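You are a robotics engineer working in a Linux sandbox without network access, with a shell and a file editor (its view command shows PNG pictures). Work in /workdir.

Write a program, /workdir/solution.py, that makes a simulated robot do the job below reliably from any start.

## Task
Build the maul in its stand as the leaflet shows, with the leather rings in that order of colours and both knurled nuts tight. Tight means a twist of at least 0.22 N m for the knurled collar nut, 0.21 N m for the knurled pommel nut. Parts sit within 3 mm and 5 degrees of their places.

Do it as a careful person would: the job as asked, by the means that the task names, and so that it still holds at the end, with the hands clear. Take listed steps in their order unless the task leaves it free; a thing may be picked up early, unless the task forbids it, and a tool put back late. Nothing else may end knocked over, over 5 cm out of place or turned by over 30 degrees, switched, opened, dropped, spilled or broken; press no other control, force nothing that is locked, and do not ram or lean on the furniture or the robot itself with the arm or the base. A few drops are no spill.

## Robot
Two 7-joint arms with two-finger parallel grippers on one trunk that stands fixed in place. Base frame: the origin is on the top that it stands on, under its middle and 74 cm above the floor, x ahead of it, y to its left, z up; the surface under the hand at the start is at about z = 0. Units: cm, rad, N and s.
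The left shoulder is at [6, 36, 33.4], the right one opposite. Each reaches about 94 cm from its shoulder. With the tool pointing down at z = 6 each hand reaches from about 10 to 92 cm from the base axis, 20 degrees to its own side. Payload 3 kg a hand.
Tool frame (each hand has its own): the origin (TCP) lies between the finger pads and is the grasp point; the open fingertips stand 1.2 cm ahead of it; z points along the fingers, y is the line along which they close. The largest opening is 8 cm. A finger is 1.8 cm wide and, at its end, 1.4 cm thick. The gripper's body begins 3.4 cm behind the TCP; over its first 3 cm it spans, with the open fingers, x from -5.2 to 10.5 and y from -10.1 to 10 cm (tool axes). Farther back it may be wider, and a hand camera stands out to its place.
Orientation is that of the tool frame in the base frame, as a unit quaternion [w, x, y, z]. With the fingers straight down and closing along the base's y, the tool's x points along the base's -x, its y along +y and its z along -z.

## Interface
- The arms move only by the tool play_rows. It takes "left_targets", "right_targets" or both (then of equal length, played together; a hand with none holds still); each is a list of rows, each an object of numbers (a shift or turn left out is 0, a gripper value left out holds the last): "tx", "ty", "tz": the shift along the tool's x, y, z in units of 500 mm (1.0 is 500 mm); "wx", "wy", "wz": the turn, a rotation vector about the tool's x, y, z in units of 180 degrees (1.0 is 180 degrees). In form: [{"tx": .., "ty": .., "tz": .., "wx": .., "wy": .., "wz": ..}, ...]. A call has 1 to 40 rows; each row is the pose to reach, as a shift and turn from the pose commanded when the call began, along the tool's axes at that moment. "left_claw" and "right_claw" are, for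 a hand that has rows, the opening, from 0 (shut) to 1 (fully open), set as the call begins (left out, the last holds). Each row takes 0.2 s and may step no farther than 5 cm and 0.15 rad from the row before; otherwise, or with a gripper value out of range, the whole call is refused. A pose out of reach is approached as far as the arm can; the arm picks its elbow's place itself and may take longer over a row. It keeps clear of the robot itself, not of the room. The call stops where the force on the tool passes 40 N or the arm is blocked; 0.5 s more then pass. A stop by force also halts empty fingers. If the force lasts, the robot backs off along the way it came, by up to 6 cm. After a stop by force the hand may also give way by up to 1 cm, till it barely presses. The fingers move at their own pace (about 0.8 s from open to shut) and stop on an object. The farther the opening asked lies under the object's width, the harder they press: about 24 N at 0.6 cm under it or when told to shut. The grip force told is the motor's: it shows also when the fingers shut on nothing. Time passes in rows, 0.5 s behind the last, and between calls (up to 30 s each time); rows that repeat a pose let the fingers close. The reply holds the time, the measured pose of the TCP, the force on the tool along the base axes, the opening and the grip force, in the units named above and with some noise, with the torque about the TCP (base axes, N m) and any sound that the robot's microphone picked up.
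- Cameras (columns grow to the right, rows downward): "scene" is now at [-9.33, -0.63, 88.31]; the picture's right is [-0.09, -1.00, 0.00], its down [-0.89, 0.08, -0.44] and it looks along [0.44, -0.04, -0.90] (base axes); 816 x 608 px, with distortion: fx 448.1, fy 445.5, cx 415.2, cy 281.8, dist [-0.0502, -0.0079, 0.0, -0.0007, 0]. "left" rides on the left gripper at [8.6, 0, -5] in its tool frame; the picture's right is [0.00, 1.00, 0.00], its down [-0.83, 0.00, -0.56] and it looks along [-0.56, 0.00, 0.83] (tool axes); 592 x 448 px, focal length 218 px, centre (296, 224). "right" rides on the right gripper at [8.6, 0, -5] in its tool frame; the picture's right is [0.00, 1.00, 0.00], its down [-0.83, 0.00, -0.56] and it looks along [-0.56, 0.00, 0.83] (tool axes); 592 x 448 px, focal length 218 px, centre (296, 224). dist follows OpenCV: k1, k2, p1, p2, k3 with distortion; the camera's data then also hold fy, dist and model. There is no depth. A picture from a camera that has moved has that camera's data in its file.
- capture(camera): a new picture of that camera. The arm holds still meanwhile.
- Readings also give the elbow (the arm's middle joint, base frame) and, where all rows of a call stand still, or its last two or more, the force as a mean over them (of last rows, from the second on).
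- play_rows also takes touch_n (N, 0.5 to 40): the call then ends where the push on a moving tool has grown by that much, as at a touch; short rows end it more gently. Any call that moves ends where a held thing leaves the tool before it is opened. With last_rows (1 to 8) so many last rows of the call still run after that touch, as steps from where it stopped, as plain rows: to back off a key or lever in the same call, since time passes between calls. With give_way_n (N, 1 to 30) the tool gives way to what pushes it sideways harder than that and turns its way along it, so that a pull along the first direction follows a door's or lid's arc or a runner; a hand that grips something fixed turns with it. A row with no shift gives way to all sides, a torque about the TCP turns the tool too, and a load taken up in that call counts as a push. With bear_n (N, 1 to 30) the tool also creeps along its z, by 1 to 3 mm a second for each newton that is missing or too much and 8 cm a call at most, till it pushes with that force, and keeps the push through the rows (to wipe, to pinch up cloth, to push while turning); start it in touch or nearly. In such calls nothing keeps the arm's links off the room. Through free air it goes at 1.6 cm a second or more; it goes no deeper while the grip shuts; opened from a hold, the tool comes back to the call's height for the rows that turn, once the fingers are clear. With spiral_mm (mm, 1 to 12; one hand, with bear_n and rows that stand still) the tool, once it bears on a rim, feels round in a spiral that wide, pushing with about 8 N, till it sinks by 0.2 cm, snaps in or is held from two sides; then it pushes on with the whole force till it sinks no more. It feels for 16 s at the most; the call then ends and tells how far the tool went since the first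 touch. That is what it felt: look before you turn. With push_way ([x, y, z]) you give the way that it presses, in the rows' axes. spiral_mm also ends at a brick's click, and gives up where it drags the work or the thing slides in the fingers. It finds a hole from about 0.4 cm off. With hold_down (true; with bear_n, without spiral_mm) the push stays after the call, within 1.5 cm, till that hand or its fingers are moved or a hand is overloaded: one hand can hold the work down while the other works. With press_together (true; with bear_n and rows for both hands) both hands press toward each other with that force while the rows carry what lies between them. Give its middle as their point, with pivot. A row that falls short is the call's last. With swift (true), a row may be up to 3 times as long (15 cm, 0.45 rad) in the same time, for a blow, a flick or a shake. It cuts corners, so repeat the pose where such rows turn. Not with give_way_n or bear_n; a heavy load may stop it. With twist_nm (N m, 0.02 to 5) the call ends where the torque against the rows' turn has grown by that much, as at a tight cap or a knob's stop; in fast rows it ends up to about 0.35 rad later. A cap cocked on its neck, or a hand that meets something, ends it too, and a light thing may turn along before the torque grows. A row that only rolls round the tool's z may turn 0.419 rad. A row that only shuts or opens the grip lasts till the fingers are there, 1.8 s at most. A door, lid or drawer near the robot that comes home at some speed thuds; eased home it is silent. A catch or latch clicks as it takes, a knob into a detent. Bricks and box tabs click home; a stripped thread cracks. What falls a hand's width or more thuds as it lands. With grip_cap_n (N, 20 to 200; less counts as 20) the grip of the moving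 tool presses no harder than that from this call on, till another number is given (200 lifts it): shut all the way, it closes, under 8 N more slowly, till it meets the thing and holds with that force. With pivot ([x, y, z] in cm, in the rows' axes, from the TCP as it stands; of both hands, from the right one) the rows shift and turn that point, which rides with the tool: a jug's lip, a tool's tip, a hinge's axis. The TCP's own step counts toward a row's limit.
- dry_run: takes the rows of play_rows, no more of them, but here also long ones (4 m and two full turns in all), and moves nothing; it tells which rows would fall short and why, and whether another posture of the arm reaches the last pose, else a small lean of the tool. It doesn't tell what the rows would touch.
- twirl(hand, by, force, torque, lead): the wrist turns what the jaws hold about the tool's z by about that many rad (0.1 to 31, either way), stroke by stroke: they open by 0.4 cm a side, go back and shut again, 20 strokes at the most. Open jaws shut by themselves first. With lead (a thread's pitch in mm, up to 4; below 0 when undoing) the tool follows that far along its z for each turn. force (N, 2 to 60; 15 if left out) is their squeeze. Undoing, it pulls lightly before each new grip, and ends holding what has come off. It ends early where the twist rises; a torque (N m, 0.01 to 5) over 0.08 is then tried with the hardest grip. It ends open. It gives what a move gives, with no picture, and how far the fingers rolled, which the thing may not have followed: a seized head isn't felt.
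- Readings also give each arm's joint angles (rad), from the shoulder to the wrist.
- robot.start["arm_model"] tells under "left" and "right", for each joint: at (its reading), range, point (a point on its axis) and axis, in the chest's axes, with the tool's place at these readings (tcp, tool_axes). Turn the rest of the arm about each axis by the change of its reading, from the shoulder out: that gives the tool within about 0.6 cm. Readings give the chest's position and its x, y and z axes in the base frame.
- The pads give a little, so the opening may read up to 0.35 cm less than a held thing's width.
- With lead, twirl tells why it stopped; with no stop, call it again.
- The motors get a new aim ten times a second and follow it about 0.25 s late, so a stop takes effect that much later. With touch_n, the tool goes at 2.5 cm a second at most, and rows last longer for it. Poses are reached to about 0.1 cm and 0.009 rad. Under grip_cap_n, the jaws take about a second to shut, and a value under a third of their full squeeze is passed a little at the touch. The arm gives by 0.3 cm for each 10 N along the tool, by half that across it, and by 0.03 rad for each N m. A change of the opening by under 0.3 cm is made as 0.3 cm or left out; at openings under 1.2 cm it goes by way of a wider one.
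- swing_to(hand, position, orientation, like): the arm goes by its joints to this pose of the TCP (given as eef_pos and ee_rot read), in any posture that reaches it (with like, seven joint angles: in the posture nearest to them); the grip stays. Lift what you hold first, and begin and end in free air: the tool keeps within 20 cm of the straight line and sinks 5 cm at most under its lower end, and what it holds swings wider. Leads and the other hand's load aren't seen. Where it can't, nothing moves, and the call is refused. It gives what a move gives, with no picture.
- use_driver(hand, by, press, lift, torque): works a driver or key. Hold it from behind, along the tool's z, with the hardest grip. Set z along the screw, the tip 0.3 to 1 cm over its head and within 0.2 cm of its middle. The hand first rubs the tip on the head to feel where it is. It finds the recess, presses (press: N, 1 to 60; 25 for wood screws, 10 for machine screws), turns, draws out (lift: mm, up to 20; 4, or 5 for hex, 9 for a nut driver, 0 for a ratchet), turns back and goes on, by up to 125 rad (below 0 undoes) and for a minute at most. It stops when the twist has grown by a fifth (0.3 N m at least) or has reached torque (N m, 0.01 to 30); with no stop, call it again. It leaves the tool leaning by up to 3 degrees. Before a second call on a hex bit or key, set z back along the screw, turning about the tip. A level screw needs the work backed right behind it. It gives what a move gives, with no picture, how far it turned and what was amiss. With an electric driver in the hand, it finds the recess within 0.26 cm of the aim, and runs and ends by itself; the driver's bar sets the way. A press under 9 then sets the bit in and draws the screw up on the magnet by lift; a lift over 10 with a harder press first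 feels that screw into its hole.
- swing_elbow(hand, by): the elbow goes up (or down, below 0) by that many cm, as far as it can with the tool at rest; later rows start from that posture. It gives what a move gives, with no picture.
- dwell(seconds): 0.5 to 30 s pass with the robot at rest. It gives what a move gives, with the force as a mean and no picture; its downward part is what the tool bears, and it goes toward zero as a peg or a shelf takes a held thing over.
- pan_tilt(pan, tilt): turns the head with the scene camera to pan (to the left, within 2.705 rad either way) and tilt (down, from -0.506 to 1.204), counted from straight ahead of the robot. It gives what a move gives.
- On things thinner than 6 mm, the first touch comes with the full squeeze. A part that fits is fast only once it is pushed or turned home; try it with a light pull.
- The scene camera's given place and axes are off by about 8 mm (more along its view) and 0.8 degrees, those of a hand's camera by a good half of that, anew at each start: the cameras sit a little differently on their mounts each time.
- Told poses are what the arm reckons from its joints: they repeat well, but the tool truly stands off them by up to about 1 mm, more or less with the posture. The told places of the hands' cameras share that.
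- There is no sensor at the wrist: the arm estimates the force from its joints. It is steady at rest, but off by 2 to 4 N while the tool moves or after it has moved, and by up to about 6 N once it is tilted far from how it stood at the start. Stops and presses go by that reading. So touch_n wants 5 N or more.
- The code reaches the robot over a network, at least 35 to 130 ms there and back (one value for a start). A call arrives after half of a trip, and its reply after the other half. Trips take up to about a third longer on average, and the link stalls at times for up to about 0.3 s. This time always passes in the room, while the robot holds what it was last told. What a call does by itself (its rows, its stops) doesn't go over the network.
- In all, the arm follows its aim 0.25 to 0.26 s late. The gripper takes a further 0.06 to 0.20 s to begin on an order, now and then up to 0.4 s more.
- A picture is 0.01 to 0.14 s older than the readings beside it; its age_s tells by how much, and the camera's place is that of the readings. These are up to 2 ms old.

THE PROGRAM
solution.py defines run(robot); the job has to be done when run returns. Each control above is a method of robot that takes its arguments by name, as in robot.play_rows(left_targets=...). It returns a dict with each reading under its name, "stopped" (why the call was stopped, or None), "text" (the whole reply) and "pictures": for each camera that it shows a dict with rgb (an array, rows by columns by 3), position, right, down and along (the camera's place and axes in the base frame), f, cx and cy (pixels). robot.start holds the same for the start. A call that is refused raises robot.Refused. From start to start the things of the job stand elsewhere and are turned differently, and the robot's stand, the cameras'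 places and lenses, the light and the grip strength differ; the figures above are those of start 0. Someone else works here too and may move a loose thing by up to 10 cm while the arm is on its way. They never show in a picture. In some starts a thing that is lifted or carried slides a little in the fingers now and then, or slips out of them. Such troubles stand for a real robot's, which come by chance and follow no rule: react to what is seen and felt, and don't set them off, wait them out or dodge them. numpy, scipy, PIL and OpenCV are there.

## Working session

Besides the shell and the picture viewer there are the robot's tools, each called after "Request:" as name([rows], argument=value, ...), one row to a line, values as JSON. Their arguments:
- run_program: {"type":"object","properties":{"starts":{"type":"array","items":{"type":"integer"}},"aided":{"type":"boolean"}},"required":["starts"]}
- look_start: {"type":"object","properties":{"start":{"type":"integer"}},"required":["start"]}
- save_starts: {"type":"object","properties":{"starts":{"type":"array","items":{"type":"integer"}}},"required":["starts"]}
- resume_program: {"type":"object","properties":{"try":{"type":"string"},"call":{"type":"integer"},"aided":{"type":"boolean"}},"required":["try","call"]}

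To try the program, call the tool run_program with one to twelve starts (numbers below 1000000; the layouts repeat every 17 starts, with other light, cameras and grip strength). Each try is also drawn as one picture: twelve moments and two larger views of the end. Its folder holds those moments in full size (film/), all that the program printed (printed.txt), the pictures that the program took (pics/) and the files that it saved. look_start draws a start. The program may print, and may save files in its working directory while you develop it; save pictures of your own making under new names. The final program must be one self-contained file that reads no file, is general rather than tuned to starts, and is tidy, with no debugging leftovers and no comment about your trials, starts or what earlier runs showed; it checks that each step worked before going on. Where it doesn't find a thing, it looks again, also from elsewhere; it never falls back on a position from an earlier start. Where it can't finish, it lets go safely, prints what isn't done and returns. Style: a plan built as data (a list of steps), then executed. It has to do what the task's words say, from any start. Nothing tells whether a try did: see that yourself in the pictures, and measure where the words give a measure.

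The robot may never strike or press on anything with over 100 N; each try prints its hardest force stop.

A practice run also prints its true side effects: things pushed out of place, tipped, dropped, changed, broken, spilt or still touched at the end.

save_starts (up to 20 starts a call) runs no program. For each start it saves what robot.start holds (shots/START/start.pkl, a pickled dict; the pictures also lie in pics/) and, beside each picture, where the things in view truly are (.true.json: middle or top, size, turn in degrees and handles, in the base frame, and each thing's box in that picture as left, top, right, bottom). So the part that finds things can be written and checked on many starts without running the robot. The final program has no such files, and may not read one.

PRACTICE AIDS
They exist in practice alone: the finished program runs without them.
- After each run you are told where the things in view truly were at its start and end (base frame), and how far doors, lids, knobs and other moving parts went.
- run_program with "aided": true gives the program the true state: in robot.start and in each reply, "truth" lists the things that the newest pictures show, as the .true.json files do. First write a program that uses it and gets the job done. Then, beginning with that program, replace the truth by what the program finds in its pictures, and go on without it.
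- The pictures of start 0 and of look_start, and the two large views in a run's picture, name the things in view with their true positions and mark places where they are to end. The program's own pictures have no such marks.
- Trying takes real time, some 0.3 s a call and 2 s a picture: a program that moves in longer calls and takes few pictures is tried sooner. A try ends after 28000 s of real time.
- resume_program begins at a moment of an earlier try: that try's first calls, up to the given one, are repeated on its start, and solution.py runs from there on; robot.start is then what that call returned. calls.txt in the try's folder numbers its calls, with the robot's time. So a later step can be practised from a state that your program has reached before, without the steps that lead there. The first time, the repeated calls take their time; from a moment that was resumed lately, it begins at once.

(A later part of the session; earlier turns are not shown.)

View /workdir/v/a.png

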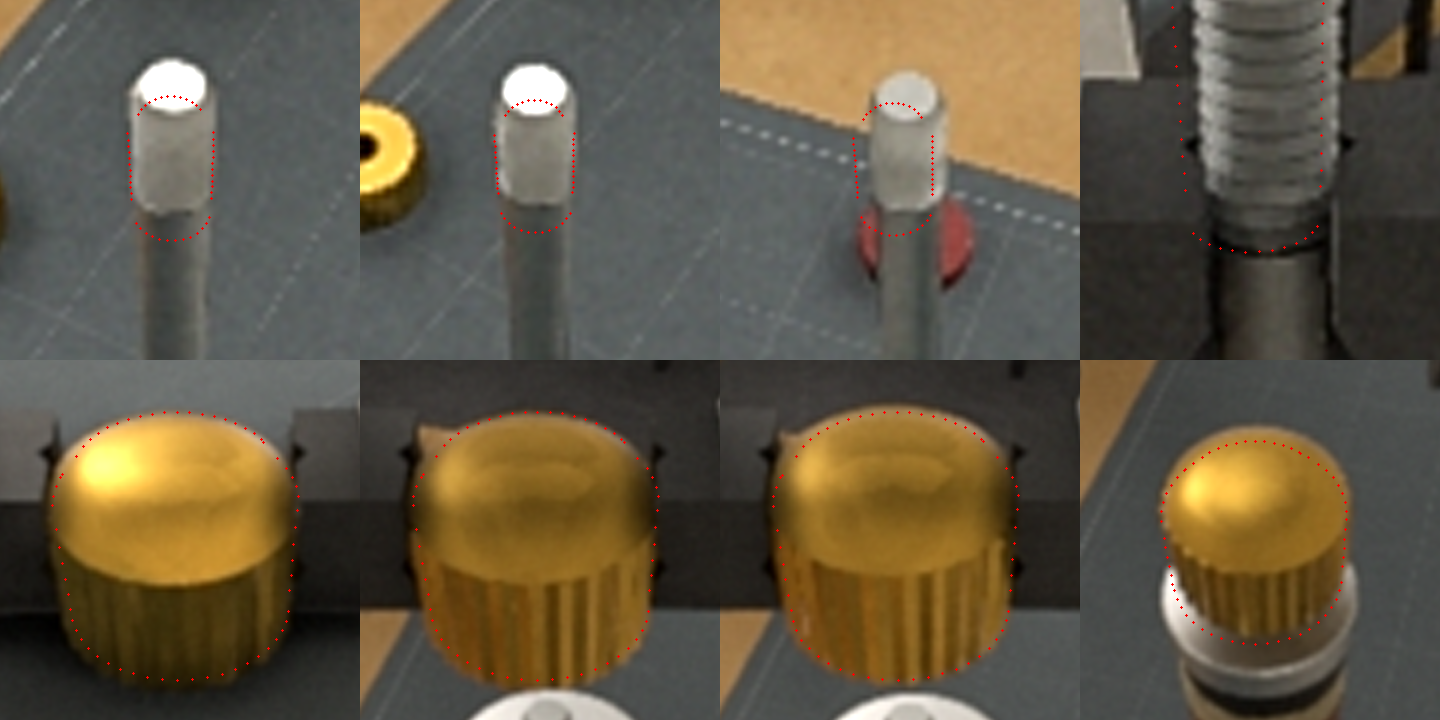

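```bash
cd /workdir && wc -l src/*.py && cat src/0_head.py src/a_geom.py
```

```text
   79 src/0_head.py
   54 src/a_geom.py
  134 src/b_kin.py
  221 src/c_arm.py
  400 src/d_see.py
  185 src/e_job.py
  286 src/f_job.py
   15 src/g_run.py
 1374 total
"""Builds the stacked leather maul in its stand. Lengths are in cm, angles in rad."""

from dataclasses import dataclass

import cv2
import numpy as np
from scipy.ndimage import maximum_filter
from scipy.optimize import least_squares
from scipy.sparse.csgraph import dijkstra
from scipy.spatial.transform import Rotation

# ---------------------------------------------------------------- the parts and the plan


@dataclass(frozen=True)
class Part:
    name: str
    colour: tuple   # lightness, red over green and green over blue: log ratios to the bench's mat
    profile: tuple  # (radius, height) pairs from the foot upward
    hole: float     # radius of the hole that shows on top
    grip: float     # height of the grasp point over the foot

    @property
    def radius(self):
        return max(radius for radius, _ in self.profile)

    @property
    def height(self):
        return self.profile[-1][1]


@dataclass(frozen=True)
class Step:
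    action: str
    part: Part
    seat: float         # height at which the part's foot is to end
    twist: float = 0.0  # N m that count as tight
    pitch: float = 0.0


def leather_ring(shade, colour):
    return Part(shade + " leather ring", colour, ((1.6, 0), (1.6, 1.0)), 0.43, 1.35)


WOOD, PAPER, BRASS = (0.38, 0.30, 0.45), (0.8, 0.10, 0.09), (0.25, 0.33, 0.97)

CORE = Part("core", (0.4, 0.08, 0.07), ((0.55, 1.0), (0.55, 8.6), (0.385, 8.6), (0.385, 20.4)), 0.0, 18.8)
WASHER = Part("brass washer", BRASS, ((2.4, 0), (2.4, 0.8)), 0.62, 1.35)
HEAD = Part("nylon head", (0.75, 0.10, 0.10), ((2.6, 0), (2.6, 6.0)), 0.62, 5.2)
COLLAR = Part("collar nut", BRASS, ((1.88, 0), (1.88, 1.05), (1.65, 1.6)), 0.62, 1.35)
BLACK = leather_ring("black", (-0.66, 0.11, 0.09))
CREAM = leather_ring("cream", (0.57, 0.17, 0.27))
BROWN = leather_ring("brown", (-0.21, 0.53, 0.44))
RED = leather_ring("red", (-0.29, 0.99, 0.12))
BUTT = Part("butt plate", (0.8, 0.08, 0.06), ((1.7, 0), (1.7, 0.8)), 0.43, 1.35)
POMMEL = Part("pommel nut", BRASS, ((1.42, 0), (1.42, 1.55), (1.15, 1.9), (0.6, 2.14), (0.1, 2.2)), 0.0, 1.5)

PLAN = [
    Step("insert", CORE, 1.2),
    Step("thread", WASHER, 2.2),
    Step("thread", HEAD, 3.0),
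    Step("thread", COLLAR, 10.05),
    Step("tighten", COLLAR, 9.0, twist=0.22, pitch=0.175),
    Step("thread", BLACK, 10.6),
    Step("thread", CREAM, 11.6),
    Step("thread", BROWN, 12.6),
    Step("thread", BROWN, 13.6),
    Step("thread", RED, 14.6),
    Step("thread", BROWN, 15.6),
    Step("thread", BROWN, 16.6),
    Step("thread", CREAM, 17.6),
    Step("thread", BLACK, 18.6),
    Step("thread", BUTT, 19.6),
    Step("thread", POMMEL, 21.05),
    Step("tighten", POMMEL, 20.4, twist=0.21, pitch=0.125),
]

FOOT_ACROSS, SOCKET_ACROSS, SOCKET_TOP, ROD_TIP, CHAMFER = 3.4, 3.48, 2.0, 21.6, 0.035

# ---------------------------------------------------------------- geometry

UP = np.array([0.0, 0.0, 1.0])
TOOL_DOWN = np.diag([-1.0, 1.0, -1.0])


def rot(vector):
    return Rotation.from_rotvec(vector).as_matrix()


def rotvec(matrix):
    return Rotation.from_matrix(matrix).as_rotvec()


def tool_axes(yaw, tilt=0.0):
    """Fingers down with the camera looking along yaw; tilt swings the fingers that way."""
    return rot([0, 0, yaw]) @ rot([0, -tilt, 0]) @ TOOL_DOWN


def heading(angle):
    return np.array([np.cos(angle), np.sin(angle), 0.0])


def bearing(vector):
    return float(np.arctan2(vector[1], vector[0]))


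def wrap(angle, period=2 * np.pi):
    return (angle + period / 2) % period - period / 2


def at(point, z):
    return np.array([point[0], point[1], z], float)


def unit(vectors):
    return vectors / np.maximum(np.linalg.norm(vectors, axis=-1, keepdims=True), 1e-9)


def gap(a, b):
    """Distance between two points as seen from above."""
    return float(np.hypot(a[0] - b[0], a[1] - b[1]))


def spokes(count):
    angles = np.arange(count) * 2 * np.pi / count
    return np.stack([np.cos(angles), np.sin(angles), np.zeros(count)], 1)


def level_grid(centre, half, step):
    """Points on a level rectangle around a centre, as rows along x and columns along y."""
    x, y = (step * np.arange(-round(h / step), round(h / step) + 1) for h in np.broadcast_to(half, 2))
    return np.stack(np.meshgrid(x, y, [0.0], indexing="ij"), -1)[:, :, 0] + centre
```

```bash
cd /workdir && cat src/d_see.py
```

```text
# ---------------------------------------------------------------- outlines
# An outline is an array of edge points and their tangents, shaped (2, points, 3).


def placed(outline, origin, axes=np.eye(3)):
    points, tangents = outline @ axes.T
    return np.array([points + origin, tangents])


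def joined(*outlines):
    return np.concatenate(outlines, 1)


def rim(radius, z, count=48):
    return np.array([radius * spokes(count) + z * UP, np.cross(UP, spokes(count))])


def segment(start, end, spacing=0.25):
    start, end = np.array(start, float), np.array(end, float)
    shares = np.linspace(0.12, 0.88, int(np.linalg.norm(end - start) / spacing) + 1)[:, None]
    return np.array([start + shares * (end - start), np.ones_like(shares) * unit(end - start)])


def hexagon(across, z):
    """A level hexagon with one flat facing along x."""
    side = segment([across / 2, -across / 12 ** 0.5, z], [across / 2, across / 12 ** 0.5, z])
    return joined(*(placed(side, 0, rot(k * np.pi / 3 * UP)) for k in range(6)))


def stand_outline():
    corners = np.array([[1, 1, 0], [-1, 1, 0], [-1, -1, 0], [1, -1, 0]])
    bolts = [placed(rim(0.55, 1.75, 12), corner * [2.2, 4.77, 0]) for corner in corners]
    socket = placed(joined(hexagon(SOCKET_ACROSS, SOCKET_TOP), hexagon(5.4, SOCKET_TOP)), 0, rot(np.pi / 2 * UP))
    return joined(socket, *bolts)


def tip_outline(eye, top):
    """The threaded tip of the rod: its end, its sides and the lower border of its thread."""
    toward = unit(at(eye, 0))
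    side, ahead = 0.4 * np.cross(UP, toward), spokes(32) @ toward
    return joined(rim(0.31, top, 32)[:, ahead < -0.3], rim(0.4, top - 1.35, 32)[:, ahead > 0.3],
                  *(segment(s * side + (top - 1.35) * UP, s * side + top * UP, 0.12) for s in (-1, 1)))


def part_outline(part, eye):
    """The edges of a part that show from the eye, all in the part's own axes."""
    pieces = [hexagon(FOOT_ACROSS, 1.0)] if part is CORE else []
    rims = np.array([rim(radius, z) for radius, z in [(0, part.profile[0][1]), *part.profile, (0, part.height)]])
    slopes = np.diff(rims[:, 0], axis=0)
    normals = unit(np.cross(rims[1:, 1], slopes))
    facing = ((eye - rims[1:, 0]) * normals).sum(-1) > 0
    creased = (normals[:-1] * normals[1:]).sum(-1) < 0.6
    for edge, shows in zip(rims[1:-1], (facing[:-1] != facing[1:]) | facing[:-1] & creased):
        if np.ptp(edge[0, :, 0]) > 2:
            pieces.append(edge[:, shows])
    for face, spoke in np.argwhere(facing != np.roll(facing, 1, 1)):
        pieces.append(segment(rims[face, 0, spoke], rims[face + 1, 0, spoke], 0.25 + part.height / 60))
    if part.hole and eye[2] > part.height:
        pieces.append(rim(part.hole, part.height, 20))
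    return joined(*pieces)


# ---------------------------------------------------------------- seeing


def tone(rgb):
    """Lightness, red over green and green over blue, on a scale where the light is an offset."""
    return np.log(np.maximum(rgb, 0) + 4) @ np.array([[1 / 3, 1, 0], [1 / 3, -1, 1], [1 / 3, 0, -1]], np.float32)


def likeness(tones, colour):
    """From 1 where the tones match a colour to 0; vivid colours get more leeway, and light ones may glare."""
    leeway = 0.07 + 0.12 * np.hypot(colour[1], colour[2])
    off = (tones - colour) / [0.16 + leeway, leeway, leeway]
    if colour[0] > 0.2:
        off[..., 0] *= np.where(off[..., 0] > 0, 0.35, 1)
    return np.exp(-0.5 * (off ** 2).sum(-1)).astype(np.float32)


class View:
    """A picture and the pose of its camera, corrected by the way the camera sits on its mount."""

    FINGER_ROW = 286

    def __init__(self, picture, mount=np.zeros(6)):
        self.picture = picture
        self.rgb = np.asarray(picture["rgb"], np.float32)
        left, _, right = np.linalg.svd(np.stack([picture[key] for key in ("right", "down", "along")], 1))
        self.given = np.array(picture["position"]), left @ right
        self.eye, self.axes = self.given
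        self.correct(mount)

    def correct(self, mount):
        eye, axes = self.given
        self.eye, self.axes = eye + axes @ mount[:3], axes @ rot(mount[3:])

    def project(self, points):
        lens = self.picture
        local = (points - self.eye) @ self.axes
        flat = local[..., :2] / np.maximum(local[..., 2:], 0.1)
        if "dist" in lens:
            square = np.minimum((flat ** 2).sum(-1, keepdims=True), 2)
            flat = flat * (1 + lens["dist"][0] * square + lens["dist"][1] * square ** 2)
        return flat * [lens["f"], lens.get("fy", lens["f"])] + [lens["cx"] - 0.5, lens["cy"] - 0.5]

    def shows(self, points):
        """Which points lie in the picture, short of a hand's own fingers."""
        pixels = self.project(points)
        height, width = self.rgb.shape[:2]
        return ((pixels > 2) & (pixels < [width - 3, height - 3 if "dist" in self.picture else self.FINGER_ROW])).all(-1)

    def sample(self, pixels):
        maps = np.clip(pixels, -9, 9999).astype(np.float32).reshape(-1, pixels.shape[-2], 2)
        return cv2.remap(self.rgb, maps, None, cv2.INTER_LINEAR).reshape(*pixels.shape[:-1], 3)

    def tones(self, points):
        return tone(self.sample(self.project(points)))

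    def light(self, grid, seen):
        """The tone that the mat would have at each point of a level grid, as told by bare mat and wood."""
        tones = self.tones(grid)
        offsets = tones - np.where(tones[..., 1:].sum(-1, keepdims=True) > 0.35, WOOD, 0)
        light = np.array([4.2, -0.05, 0.02])
        for spread in ([0.7, 0.14, 0.18], [0.4, 0.06, 0.09]):
            bare = seen & (np.abs(offsets - light) < spread).all(-1)
            if bare.sum() > 50:
                light = np.median(offsets[bare], 0)
        blur = 3.0 / gap(grid[0, 0], grid[0, 1])
        weight, shade = (cv2.GaussianBlur(np.float32(bare * values), None, blur)
                         for values in (1, offsets[..., 0] - light[0]))
        return light + (shade / (weight + 0.05))[..., None] * [1, 0, 0]

    def daylight(self, centre, leaflet=None):
        """The same for the whole bench around a place."""
        grid = level_grid(at(centre, 0), 25, 0.5)
        hidden = leaflet.hides(self.eye, grid) if leaflet else np.False_
        return np.median(self.light(grid, self.shows(grid) & ~hidden), (0, 1))

    def normals(self, points, tangents):
        """Pixels of outline points and the directions across the outline there."""
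        pixels = self.project(points)
        along = unit(self.project(points + 0.01 * tangents) - pixels)
        return pixels, along[..., ::-1] * [1, -1]

    def contrast(self, points, tangents):
        """From 0 to 1: how plainly the picture has an edge at each outline point."""
        pixels, across = self.normals(points, tangents)
        colours = np.log([self.sample(pixels + side * across) + 10 for side in (-1, -3, 1, 3)])
        narrow, wide = ((colours[:2] - colours[2:]) ** 2).sum(-1)
        return narrow / (narrow + 0.1 * wide + 0.02)

    def edges(self, outline, reach):
        """The strongest edge within reach pixels across each outline point, and the direction across."""
        pixels, across = self.normals(*outline)
        steps = np.arange(-reach - 1, reach + 1.01, 0.25)
        lines = pixels[:, None] + steps[:, None] * across[:, None]
        colours = sum(self.sample(lines + side * across[:, None, ::-1] * [1, -1]) for side in (-1, 0, 1))
        slope = np.linalg.norm(colours[:, 8:] - colours[:, :-8], axis=2)
        near = np.abs(np.arange(slope.shape[1]) - slope.argmax(1)[:, None]) < 7
        weights = np.maximum(slope - 0.7 * slope.max(1, keepdims=True), 0) * near + 1e-9
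        return pixels + (weights @ steps[4:-4] / weights.sum(1))[:, None] * across, across

    def search(self, outline, shifts):
        """The shift at which an outline best meets the picture's edges, and how well."""
        shifts = shifts.reshape(-1, 3)
        scores = self.contrast(outline[0] + shifts[:, None], outline[1]).mean(1)
        return scores.max(), shifts[scores.argmax()]


def fit(model, guess, spread, reaches=(3, 2, 2)):
    """Refine parameters, known to about their spread, until model's (view, outline) pairs lie on edges.

    Also gives the share of the outline points that then have an edge within a pixel."""
    guess = found = np.array(guess, float)
    for reach in reaches:
        edges = [view.edges(outline, reach) for view, outline in model(found)]

        def misses(values):
            return np.concatenate([((view.project(outline[0]) - pixels) * across).sum(1)
                                   for (view, outline), (pixels, across) in zip(model(values), edges)])

        found = least_squares(lambda values: np.append(misses(values), 0.5 * (values - guess) / spread), found,
                              x_scale=spread, loss="cauchy", f_scale=reach / 4, max_nfev=25).x
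    return found, float(np.mean(np.abs(misses(found)) < 1))


@dataclass(eq=False)
class Sighting:
    part: Part
    foot: np.ndarray
    score: float
    yaw: float = 0.0


def examine(view, part, foot, leeway):
    """Fit an upright part's outline within leeway of a foot position."""
    best = Sighting(part, foot, 0.0)
    step = np.linalg.norm(view.eye - foot) / view.picture["f"] * 1.5
    for yaw in np.arange(6) * np.pi / 18 if part is CORE else [0.0]:
        axes = rot(yaw * UP)
        outline = placed(part_outline(part, (view.eye - foot) @ axes), foot, axes)
        _, shift = view.search(outline, level_grid(0, leeway, max(step, leeway / 12)))
        score, shift = view.search(outline, level_grid(shift, step, step / 3))
        if score > best.score:
            best = Sighting(part, foot + shift, score, yaw)
    return best


def looks_like(view, part, foot, light):
    """From 0 to 1: whether the top has the part's colour, and a hole where it should have one."""
    radius, z = (1.25, 1.0) if part is CORE else (0.65 * part.radius, part.height)
    top, middle = (view.tones(foot + rim(r, z)[0]) for r in (radius, 0.25))
    top = np.median(top, 0)
    dark = (top[0] - np.percentile(middle[:, 0], 20)) / 0.3
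    hole = 1.0 if part in (CORE, BLACK) else np.clip(dark if part.hole else 2 - dark, 0, 1)
    return likeness(top - light, part.colour) ** 0.3 * (0.6 + 0.4 * hole)


def find_parts(view, parts, centre, half, leaflet):
    """Sightings of loose parts within a rectangle: patches of their colour that also have their outline."""
    step = 0.25
    grid = level_grid(at(centre, 0), half, step)
    light = view.light(grid, view.shows(grid) & ~leaflet.hides(view.eye, grid))
    distance = np.linalg.norm(level_grid(0, 5, step), axis=2)
    sightings = []
    for part in parts:
        radius, z = (FOOT_ACROSS / 2, 1.0) if part is CORE else (part.radius, 0.8 * part.height)
        tops = grid + z * UP
        seen = view.shows(tops) & ~leaflet.hides(view.eye, tops)
        inside, around = distance < radius, (distance > radius + 0.8) & (distance < radius + 1.8)
        kernel = np.float32(inside / inside.sum() - 0.7 * around / around.sum())
        patch = cv2.filter2D(likeness(view.tones(tops) - light, part.colour) * seen, -1, kernel)
        peaks = np.argwhere((patch == maximum_filter(patch, 13)) & (patch > 0.12) & seen)
        for cell in sorted(map(tuple, peaks), key=lambda cell: -patch[cell])[:9]:
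            sighting = examine(view, part, grid[cell], 2.4 if part is HEAD else 1.2)
            sighting.score *= looks_like(view, part, sighting.foot, light[cell])
            sightings.append(sighting)
    kept = []
    for sighting in sorted(sightings, key=lambda sighting: -sighting.score):
        if sighting.score > 0.55 and all(gap(sighting.foot, other.foot) > 2.6 for other in kept):
            kept.append(sighting)
    return kept


def find_stand(view, centre, half):
    """Where the stand is: all green, with mat and no paper around it; or None."""
    step = 0.4
    grid = level_grid(at(centre, 1.5), half, step)
    seen = view.shows(grid)
    tones = view.tones(grid) - view.light(grid, seen)
    size = np.abs(level_grid(0, 9, step))[..., :2]
    inside, near, far = ((size < np.add([3.3, 5.7], margin)).all(-1) for margin in (0, 1, 3))

    def share(image, mask):
        return cv2.filter2D(np.float32(image * seen), -1, np.float32(mask / mask.sum()))

    green = np.clip(-10 * tones[..., 1] - 0.6, 0, 1)
    score = share(green, inside) - share(green + likeness(tones, PAPER), far & ~near)
    score *= np.minimum(2.5 * share(likeness(tones, (0, 0, 0)), far & ~near), 1)
    cell = np.unravel_index(score.argmax(), score.shape)
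    return at(grid[cell], 0) if score[cell] > 0.45 else None


def calibrate(views, stand, leeway, known=False):
    """How a camera sits on its mount and where the stand is, or None if the views do not bear the stand out."""
    outline = stand_outline()

    def model(values):
        for view in views:
            view.correct(values[:6])
        return [(view, placed(outline, values[6:9], rot(values[9] * UP))) for view in views]

    def misses(values):
        pixels = [view.project(shape[0]) - mark for (view, shape), mark in zip(model(values), marks)]
        return np.append(np.concatenate(pixels) / 10, (values - guess) / spread)

    guess = np.array([0, 0, 0, 0, 0, 0, *stand, 0.0])
    spread = np.array([0.6] * 3 + [0.015] * 3 + ([0.01] * 4 if known else [3, 3, 0.1, 0.01]))
    marks = [view.project(shape[0] + view.search(shape, level_grid(0, leeway, 0.15))[1]) for view, shape in model(guess)]
    found, quality = fit(model, least_squares(misses, guess, x_scale=spread, loss="soft_l1").x, spread, (3, 3, 2, 2))
    return (found[:6], at(found[6:8], 0)) if quality > (0.75 if known else 0.9) else None


@dataclass
class Leaflet:
    """The leaning board of instructions, whose drawings must not be taken for parts."""

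    edge: np.ndarray  # middle of its lower edge
    yaw: float

    HALF_WIDTH, LENGTH, LEAN = 21.0, 30.6, np.pi / 6

    @property
    def axes(self):
        """Into the board, along its lower edge, and up its slope."""
        return rot(self.yaw * UP) @ rot([0, self.LEAN, 0])

    def hides(self, eye, points):
        eye, points = (eye - self.edge) @ self.axes, (points - self.edge) @ self.axes
        share = eye[0] / np.where(points[..., 0] == eye[0], 1e-6, eye[0] - points[..., 0])
        _, side, up = np.moveaxis(eye + share[..., None] * (points - eye), -1, 0)
        return (share > 0) & (share < 1) & (np.abs(side) < self.HALF_WIDTH + 0.5) & (up > -1) & (up < self.LENGTH + 1)

    def border(self, margin):
        """Points that lie a margin inside the board's lower edge and the lower ends of its sides."""
        side = self.HALF_WIDTH - margin
        points = [(0, y, margin) for y in np.linspace(-19, 19, 14)]
        points += [(0, y, z) for y in (-side, side) for z in np.linspace(2, 10, 5)]
        return np.array(points) @ self.axes.T + self.edge


def find_leaflet(view, stand):
    """The leaflet behind the stand: paper inside its border and none outside."""
    light = view.daylight(stand)
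    places = level_grid(stand + [16, 0, 0], (9, 18), 0.4).reshape(-1, 3)
    options = []
    for yaw in np.linspace(-0.2, 0.2, 17):
        inside, outside = (likeness(view.tones(Leaflet(places[:, None], yaw).border(margin)) - light, PAPER).mean(1)
                           for margin in (0.4, -0.4))
        options.append((np.max(inside - outside), Leaflet(places[np.argmax(inside - outside)], yaw)))
    score, leaflet = max(options, key=lambda option: option[0])
    return leaflet if score > 0.15 else None


def sharpen(view, thing):
    """Fit a sighting to a fraction of a pixel."""
    axes = rot(thing.yaw * UP)
    outline = part_outline(thing.part, (view.eye - thing.foot) @ axes)
    found, _ = fit(lambda values: [(view, placed(outline, at(values, 0), rot(values[2] * UP)))],
                   [*thing.foot[:2], thing.yaw], np.array([0.5, 0.5, 0.2 if thing.part is CORE else 1e-3]))
    thing.foot, thing.yaw = at(found, 0), found[2]


def find_held(view, part, foot, axes, tcp, tool, standing):
    """The pose of a part between the fingers, where it may have slid or swung from the pose expected.

    One picture cannot tell a slide downward from one toward the camera. So a part that still stands on the
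    bench is taken to have slid level, and a lifted one downward."""
    eye = (view.eye - foot) @ axes
    outline = part_outline(part, eye)
    play = np.array([0.3, 0.1, 0.002] if standing else [0.002, 0.1, 0.3])
    if part is CORE:
        outline, play[:2] = joined(outline, tip_outline(eye, part.height)), 0.002
    ways = np.array([np.cross(tool[:, 1], UP), tool[:, 1], UP])

    def pose(values):
        turn = rot(values[3] * tool[:, 1])
        return tcp + turn @ (foot - tcp) + values[:3] @ ways, turn @ axes @ rot(values[4] * UP)

    def model(values):
        return [(view, placed(outline * (1 + values[5] * (1 - UP)), *pose(values)))]

    slides = (level_grid(0, (4, 2), 0.25).reshape(-1, 3)[:, [0, 1, 0]] * play) @ ways
    options = []
    for swing in np.linspace(-1, 1, 11) * min(0.5, 1 / part.grip):
        score, shift = view.search(model(np.array([0, 0, 0, swing, 0, 0]))[0][1], slides)
        options.append((score - 0.1 * abs(swing) - 0.03 * np.linalg.norm(shift), [*(ways @ shift), swing, 0, 0]))
    _, guess = max(options, key=lambda option: option[0])
    return pose(fit(model, guess, np.array([*play, 0.1, 0.1 if part is CORE else 1e-3, 0.03]))[0])


def find_axis(view, outline, axis):
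    """Where an outline that belongs on the maul's axis shows, close to where it is expected."""
    _, shift = view.search(placed(outline, axis), level_grid(0, 0.27, 0.03))
    found, _ = fit(lambda values: [(view, placed(outline, at(values, 0)))], (axis + shift)[:2], np.full(2, 0.03), [1.5])
    return at(found, 0)


def find_gap(view, nut, base, seat):
    """The gap between a nut on the rod and its seat on the part beneath it; None if they do not show."""
    below = placed(part_outline(base, view.eye - seat + base.height * UP), -base.height * UP)
    x, y, z = below[0].T
    shown = (z > -3) & (np.hypot(x, y) > base.hole + 0.1) & (below[0] @ unit(at(view.eye - seat, 0)) > -0.5)
    below = placed(below[:, shown], seat)
    _, shift = view.search(below, level_grid(0, 0.24, 0.04) + np.linspace(-0.2, 0.2, 9)[:, None, None, None] * UP)
    above = placed(part_outline(nut, view.eye - seat - 0.5 * UP), seat)
    _, lift = view.search(placed(above, shift), np.arange(-0.1, 1.5, 0.04)[:, None] * UP)

    def model(values):
        return [(view, placed(joined(below, placed(above, values[3] * UP)), values[:3]))]

    found, quality = fit(model, [*shift, lift[2]], np.array([0.1, 0.1, 0.1, 0.3]), (2, 1.5))
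    return found[3] - CHAMFER if quality > 0.45 else None


def sits_at(view, part, foot, leaflet):
    """Whether a view from above shows a part at a place on the maul's axis, by its far edge and its colour."""
    eye = view.eye - foot
    if part is CORE:
        tip = tip_outline(eye, part.height)
        seated, proud = (view.search(placed(tip, foot + z * UP), level_grid(0, 0.2, 0.04))[0] for z in (0, 0.8))
        print("sits", seated, proud)
        return seated > max(proud, 0.5)
    outline = part_outline(part, eye)
    far = (outline[0] @ unit(at(eye, 0)) < 0.2 * part.radius) & (outline[0, :, 2] > part.height / 2)
    beside_rod = np.abs(outline[0] @ unit(np.cross(UP, eye))) > 0.65
    edge, shift = view.search(placed(outline[:, far & beside_rod], foot), level_grid(0, 0.2, 0.04))
    print("sits", edge, looks_like(view, part, foot + shift, view.daylight(foot, leaflet)))
    return edge > 0.55 and looks_like(view, part, foot + shift, view.daylight(foot, leaflet)) > 0.4
```

```bash
cd /workdir && cat src/b_kin.py src/c_arm.py
```

```text
# ---------------------------------------------------------------- kinematics


class Chain:
    """Kinematics of one arm; every method takes one set of joint angles or a batch of them."""

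    def __init__(self, model, chest, chest_axes):
        self.ref = np.array(model["at"])
        self.low, self.high = np.array(model["range"]).T
        self.points = np.array(model["point"]) @ chest_axes + chest
        self.axes = unit(np.array(model["axis"]) @ chest_axes)
        self.tcp = np.array(model["tcp"]) @ chest_axes + chest
        self.tool_ref = (np.array(model["tool_axes"]) @ chest_axes).T
        self.shoulder = self.points[0]
        self.skew = np.cross(np.eye(3), self.axes[:, None])

    def links(self, q):
        """Turn and shift of each link from the reference posture, the fixed base first."""
        angle = (np.asarray(q) - self.ref)[..., None, None]
        own = np.eye(3) + np.sin(angle) * self.skew + (1 - np.cos(angle)) * (self.skew @ self.skew)
        moved = self.points[..., None] - own @ self.points[..., None]
        turns = np.zeros(angle.shape[:-3] + (8, 3, 3)) + np.eye(3)
        shifts = np.zeros(angle.shape[:-3] + (8, 3, 1))
        for j in range(7):
            turns[..., j + 1, :, :] = turns[..., j, :, :] @ own[..., j, :, :]
            shifts[..., j + 1, :, :] = shifts[..., j, :, :] + turns[..., j, :, :] @ moved[..., j, :, :]
        return turns, shifts[..., 0]

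    def tool(self, q):
        turns, shifts = self.links(q)
        return turns[..., 7, :, :] @ self.tcp + shifts[..., 7, :], turns[..., 7, :, :] @ self.tool_ref

    def solve(self, q, pos, axes, rounds):
        """Smallest joint change that brings the tool to a pose; also the miss in cm and the agility."""
        for step in range(rounds + 1):
            turns, shifts = self.links(q)
            tcp = turns[:, 7] @ self.tcp + shifts[:, 7]
            twist = rotvec(axes @ (turns[:, 7] @ self.tool_ref).transpose(0, 2, 1))
            error = np.concatenate([(pos - tcp) / 40, twist], 1)
            spin = (turns[:, :7] @ self.axes[..., None])[..., 0]
            lever = tcp[:, None] - (turns[:, :7] @ self.points[..., None])[..., 0] - shifts[:, :7]
            jacobian = np.concatenate([np.cross(spin, lever) / 40, spin], 2)
            square = jacobian.transpose(0, 2, 1) @ jacobian
            if step == rounds:
                return q, 40 * np.linalg.norm(error, axis=1), np.sqrt(np.abs(np.linalg.det(square)))
            change = (jacobian @ np.linalg.solve(square + 1e-3 * np.eye(6), error[..., None]))[..., 0]
            q = q + change / np.maximum(1, np.abs(change).max(1, keepdims=True) / 0.4)
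            middle = (self.low[6] + self.high[6]) / 2
            if rounds > 10:
                q[:, 6] = middle + wrap(q[:, 6] - middle)
                q[:, :6] = np.clip(q[:, :6], self.low[:6] + 0.15, self.high[:6] - 0.15)

    def slack(self, q):
        """How far the joint nearest to an end stop is from it."""
        return np.minimum(q - self.low, self.high - q).min(-1)

    def seeds(self, pos, count, rng):
        """Elbow-up postures that face each of the given places, from plain to wide-swung."""
        reach = np.repeat(pos - self.shoulder, count, 0)
        spread = np.tile(np.linspace(0, 1, count) ** 0.5, len(pos))[:, None]
        q = rng.uniform(-1, 1, (len(reach), 7)) * spread * [1.4, 0.9, 1.4, 0.6, 1.6, 0.7, 0.0]
        q += [0.0, 0.1, 0.0, 2.2, 0.0, 1.0, -0.8]
        q[:, 0] += np.arctan2(reach[:, 1], reach[:, 0]) * self.axes[0, 2]
        return q

    def body(self):
        """Balls that wrap the arm in its reference posture, as rows of link, centre and radius."""
        shoulder, _, upper_end, elbow, wrist, _, _ = self.points
        upper = unit(upper_end - shoulder)
        fore = self.axes[4] * np.sign(self.axes[4] @ (wrist - elbow))
        side, hinge, tool = self.axes[1], self.axes[3], self.tool_ref[:, 2]
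        bend = self.axes[5] * np.sign(self.axes[0, 2])
        roll = self.tcp + ((wrist - self.tcp) @ tool) * tool
        balls = [(0, at(shoulder, z) + [x, y, 0], r) for x, y, z, r in
                 [(0, 0, 9, 7), (0, 0, 1, 8), (-8, 4, 2, 7), (-8, -4, 2, 7), (-6, 0, 8, 7)]]
        balls += [(1, at(shoulder, z), 6.2) for z in (16, 22)]
        for s in (-1, 1):
            balls += [(1, shoulder + s * 7.5 * side, 6.3), (1, shoulder + s * 3.5 * side - 7 * UP, 6.2),
                      (2, shoulder + s * 3.5 * side + 7 * upper, 6.2), (3, elbow + s * 5.5 * hinge, 6.0),
                      (3, (elbow + shoulder + 25 * upper) / 2 + s * 3 * hinge, 6.0),
                      (4, (elbow + wrist - 30 * fore) / 2 + s * 3 * hinge, 6.0)]
        balls += [(2, shoulder + d * upper, 6.2) for d in (13, 19, 25)]
        balls += [(5, wrist - d * fore + s * bend, r) for d, s, r in
                  [(29, 0, 6.2), (23, 0, 6.2), (18, 3.5, 5.5), (12, 7.5, 4.5), (6, 8.5, 4.5), (0, 7.5, 5.8)]]
        balls += [(6, wrist + 0.5 * bend, 5.6), (6, (wrist + roll) / 2, 5.2)]
        balls += [(6, roll + d * tool, 5.0) for d in (-5, -1, 3, 7)]
        hand = [(0, y, z, 3.1) for y in (-7.8, -4, 0, 4, 7.8) for z in (-6, -9)]
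        hand += [(-3.3, 0, -7, 2.9), (9.2, 0, -5.8, 2.0), (6.2, 0, -7.7, 1.6), (3.8, 0, -8.8, 1.6), (0, 6, -13, 3.4), (0, -6, -13, 3.4)]
        return balls + self.on_tool(hand)

    def on_tool(self, balls):
        return [(7, self.tcp + self.tool_ref @ ball[:3], ball[3]) for ball in balls]

    def place(self, balls, q):
        """Centres of the balls in each posture, and their radii."""
        link, centres, radii = map(np.array, zip(*balls))
        turns, shifts = self.links(q)
        return np.einsum("...sij,sj->...si", turns[..., link, :, :], centres) + shifts[..., link, :], radii


def ball_gaps(centres, radii, others, other_radii):
    """Smallest gap between two sets of balls, for each posture."""
    square = ((centres ** 2).sum(-1)[..., None] + (others ** 2).sum(-1)[..., None, :]
              - 2 * centres @ np.swapaxes(others, -1, -2))
    return (np.sqrt(np.maximum(square, 0)) - radii[:, None] - other_radii).min((-1, -2))


def solid(origin, yaw, faces):
    """A convex body from faces given as (outward normal, a point on the face) in its own axes."""
    turn = rot([0, 0, yaw])
    normals = unit(np.array([face[0] for face in faces], float)) @ turn.T
    points = np.array([face[1] for face in faces], float) @ turn.T + at(origin, 0)
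    return normals, (normals * points).sum(1)


class Room:
    """What the arms keep clear of: upright posts (x, y, radius, top) and convex solids."""

    def __init__(self):
        self.posts = {}
        self.solids = {}

    def gaps(self, centres, radii, ignore=()):
        least = np.full(centres.shape[:-1], 50.0)
        for name, (x, y, radius, top) in self.posts.items():
            if name not in ignore:
                out, over = np.hypot(centres[..., 0] - x, centres[..., 1] - y) - radius, centres[..., 2] - top
                outside = np.hypot(np.maximum(out, 0), np.maximum(over, 0))
                least = np.minimum(least, outside + np.minimum(np.maximum(out, over), 0))
        for name, (normals, offsets) in self.solids.items():
            if name not in ignore:
                least = np.minimum(least, (centres @ normals.T - offsets).max(-1))
        return (least - radii).min(-1)

# ---------------------------------------------------------------- moving an arm


class Halt(Exception):
    """The job cannot go on."""


class Retry(Exception):
    """A step went wrong in a way that a fresh attempt may cure."""


class Arm:
    """One arm: its readings, the pose last commanded, and motions that are checked before they run."""

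    SELF_MARGIN = 2.5
    MIN_SLACK = 0.1

    def __init__(self, robot, readings, name, room):
        self.robot, self.readings, self.name, self.room = robot, readings, name, room
        self.chain = Chain(readings["arm_model"][name], np.array(readings["chest position"]),
                           np.array(readings["chest axes"]))
        self.balls = self.chain.body()
        self.rng = np.random.default_rng(0)
        self.aim = self.pos, self.axes
        self.other = None
        self.parking = None  # the posture in which it keeps out of the other arm's way
        self.load = []       # balls that wrap what it holds, in tool axes
        self.mount = np.zeros(6)
        self.axis = None     # where this arm reckons the middle of the stand to be

    @property
    def pos(self):
        return np.array(self.readings[self.name + "_eef_pos"], float)

    @property
    def axes(self):
        return Rotation.from_quat(np.roll(self.readings[self.name + "_ee_rot"], -1)).as_matrix()

    @property
    def joints(self):
        return np.array(self.readings[self.name + "_joint angles"], float)

    @property
    def width(self):
        return self.readings[self.name + "_width"]

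    @property
    def force(self):
        return np.array(self.readings[self.name + "_force"], float)

    @property
    def moment(self):
        return np.array(self.readings[self.name + "_moment"], float)

    def send(self, control, **arguments):
        try:
            reply = getattr(self.robot, control)(**arguments)
        except self.robot.Refused as refusal:
            raise Retry(f"{control} was refused: {refusal}") from None
        self.readings.update(reply)
        return reply

    def look(self):
        return View(self.send("capture", camera=self.name)["pictures"][self.name], self.mount)

    # Rows

    def rows(self, poses):
        pos, axes = self.aim
        keys = ("tx", "ty", "tz", "wx", "wy", "wz")
        return [dict(zip(keys, map(float, [*((p - pos) @ axes / 50), *(rotvec(axes.T @ a) / np.pi)])))
                for p, a in poses]

    def follow(self, poses, opening=None, **options):
        """Play the poses as rows; true if the last one was reached with no stop."""
        if opening is not None:
            options[self.name + "_claw"] = float(np.clip(opening / 8, 0, 1))
        for first in range(0, len(poses), 40):
            batch = poses[first:first + 40]
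            reply = self.send("play_rows", **{self.name + "_targets": self.rows(batch)}, **options)
            pos, axes = batch[-1]
            turned = np.linalg.norm(rotvec(axes.T @ self.axes)) < 0.02
            short = "out of reach" in reply["text"] or np.linalg.norm(pos - self.pos) > 0.8
            if reply["stopped"] or short or "bear_n" in options:
                self.aim = self.pos, axes if turned else self.axes
                return False
            self.aim = pos, axes
        return True

    def line(self, pos, axes=None, pace=4.0, **options):
        """Move straight to a pose, easing in and out, by at most pace cm a row."""
        start, start_axes = self.aim
        turn = rotvec(start_axes.T @ (start_axes if axes is None else axes))
        count = int(np.ceil(np.pi / 2 * max(np.linalg.norm(pos - start) / pace, np.linalg.norm(turn) / 0.13, 0.1)))
        shares = (1 - np.cos(np.pi * np.arange(1, count + 1) / count)) / 2
        return self.follow([(start + s * (pos - start), start_axes @ rot(s * turn)) for s in [*shares, 1.0]],
                           **options)

    def reach(self, pos, axes=None, **options):
        if not self.line(pos, axes, **options):
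            raise Retry(f"the {self.name} hand was held up on its way")

    def touch_down(self, z, force=6.0, pace=0.4):
        """Sink to a height; true if nothing was met."""
        return self.line(at(self.aim[0], z), pace=pace, touch_n=force)

    def grip(self, opening, **options):
        self.follow([self.aim] * 2, opening, **options)

    # Clearance and planning

    def clearance(self, q, opening=None, ignore=(), other=None):
        """Room left around the arm and its load in each posture, in cm, given the other arm's posture."""
        half = (self.width if opening is None else opening) / 2
        fingers = [(x, s * (half + y), z, r) for s in (-1, 1)
                   for x, y, z, r in [(0.4, 0.7, 0.5, 0.8), (-0.4, 0.7, 0.5, 0.8), (0, 1, -0.9, 1.2), (0, 1.7, -2.4, 1.4)]]
        balls = self.balls + self.chain.on_tool(fingers + self.load)
        link = np.array([ball[0] for ball in balls])
        centres, radii = self.chain.place(balls, q)
        others, other_radii = self.other.chain.place(self.other.balls, self.other.joints if other is None else other)
        moving, far, near = link >= 2, link >= 6, link <= 1
        bulky = moving & (np.arange(len(balls)) < len(self.balls))
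        return np.min([self.room.gaps(centres[:, moving], radii[moving], ignore),
                       (centres[:, bulky, 2] - radii[bulky]).min(1) + 1.0,
                       ball_gaps(centres[:, moving], radii[moving], others, other_radii) - self.SELF_MARGIN,
                       ball_gaps(centres[:, far], radii[far], centres[:, near], radii[near]) - self.SELF_MARGIN], 0)

    def trace(self, q, pos, axes, opening, ignore):
        """Follow tool paths from postures as the controller would: end postures and the worst margins."""
        room, slack, agility = np.full((3, len(q)), np.inf)
        for step in range(pos.shape[1]):
            q, miss, nimble = self.chain.solve(q, pos[:, step], axes[:, step], 3)
            room = np.minimum(room, np.where(miss < 0.1, self.clearance(q, opening, ignore, self.other.parking), -50))
            slack, agility = np.minimum(slack, self.chain.slack(q)), np.minimum(agility, nimble)
        return q, room, slack, agility

    def rank(self, paths, opening=None, ignore=(), bias=0.0, seeds=6):
        """Ways to run the given tool paths, best first, as (merit, path number, first posture)."""
        pos = np.array([[p for p, _ in path] for path in paths])
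        axes = np.array([[a for _, a in path] for path in paths])
        number = np.repeat(np.arange(len(paths)), seeds)
        q = self.chain.seeds(pos[:, -1], seeds, self.rng)
        q, miss, _ = self.chain.solve(q, pos[number, -1], axes[number, -1], 30)
        q, number = q[miss < 0.05], number[miss < 0.05]
        if not len(q):
            return []
        q, room, slack, agility = self.trace(q, pos[number, ::-1], axes[number, ::-1], opening, ignore)
        merit = (np.minimum(room, 1.5) + 0.4 * np.minimum(room, 4.0) + 4 * np.minimum(slack, 0.35)
                 + 2 * np.minimum(agility, 0.6) - 0.5 * np.abs(q[:, 4]) - 0.5 * np.abs(wrap(q[:, 2]))
                 - 0.1 * np.abs(q - self.joints).max(1) + (np.zeros(len(paths)) + bias)[number])
        good = np.flatnonzero((room > 0) & (slack > self.MIN_SLACK) & (agility > 0.08))
        return [(merit[i], number[i], q[i]) for i in good[np.argsort(-merit[good])]]

    def can_follow(self, path, opening=None, ignore=()):
        """Whether the tool path can be run from the present posture."""
        _, room, slack, _ = self.trace(self.joints[None], np.array([[p for p, _ in path]]),
                                       np.array([[a for _, a in path]]), opening, ignore)
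        if room[0] < -0.3 or slack[0] < 0.03:
            return False
        return "every row is in reach" in self.send("dry_run", **{self.name + "_targets": self.rows(path)})["text"]

    def route(self, goal):
        """Postures leading to the goal, found among random ones with the hand held high."""
        ends = np.array([self.joints, goal])
        wanted = min(2.5, self.clearance(ends).min() - 0.3)

        def free(a, b):
            q = np.linspace(a, b, int(np.abs(a - b).max() / 0.04) + 2)
            return self.clearance(q).min() > wanted and self.chain.tool(q)[1][:, 2, 2].max() < steepest

        steepest = max(-0.85, self.chain.tool(ends)[1][:, 2, 2].max() + 0.1)
        if free(*ends):
            return [goal]
        q = ends[0] + self.rng.uniform(-0.15, 1.15, (300, 1)) * (ends[1] - ends[0])
        pos, axes = self.chain.tool(q + self.rng.normal(0, 0.2, q.shape))
        pos[:, 2] = self.rng.uniform(26, 48, len(q))
        upright = np.array([tool_axes(bearing(-a[:, 0])) for a in axes])
        q, miss, _ = self.chain.solve(q, pos, upright, 15)
        nodes = np.concatenate([ends, q[(miss < 0.1) & (self.clearance(q) > wanted)]])
        lengths = np.linalg.norm(nodes[:, None] - nodes, axis=2) + 0.5
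        known = set()
        for _ in range(400):
            before = dijkstra(lengths, indices=1, return_predecessors=True)[1]
            if before[0] < 0:
                break
            way = [0]
            while way[-1] != 1:
                way.append(before[way[-1]])
            for a, b in zip(way, way[1:]):
                if (a, b) not in known and not free(nodes[a], nodes[b]):
                    lengths[a, b] = lengths[b, a] = np.inf
                    break
                known.add((a, b))
            else:
                return list(nodes[way[1:]])
        return []

    def swing(self, goal, pose=None):
        """Travel by the joints to a posture, in legs short enough to keep to the route; true if there is a way."""
        stops = [self.joints]
        for posture in self.route(goal):
            for legs in range(1, 8):
                way = self.chain.tool(np.linspace(stops[-1], posture, 2 * legs + 1))[0]
                bulge = way[1::2] - (way[:-1:2] + way[2::2]) / 2
                if np.linalg.norm(bulge, axis=1).max() < 9 and bulge[:, 2].min() > -3:
                    break
            stops += list(np.linspace(stops[-1], posture, legs + 1)[1:])
        for posture in stops[1:]:
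            pos, axes = pose if pose is not None and posture is stops[-1] else self.chain.tool(posture)
            orientation = np.roll(Rotation.from_matrix(axes).as_quat(), 1)
            try:
                reply = self.send("swing_to", hand=self.name, position=pos.tolist(),
                                  orientation=orientation.tolist(), like=posture.tolist())
            except Retry:
                return False
            if reply["stopped"] or np.linalg.norm(self.pos - pos) > 1.0:
                self.aim = self.pos, self.axes
                raise Retry(f"the {self.name} arm was stopped on its way")
            self.aim = pos, axes
        return len(stops) > 1
```

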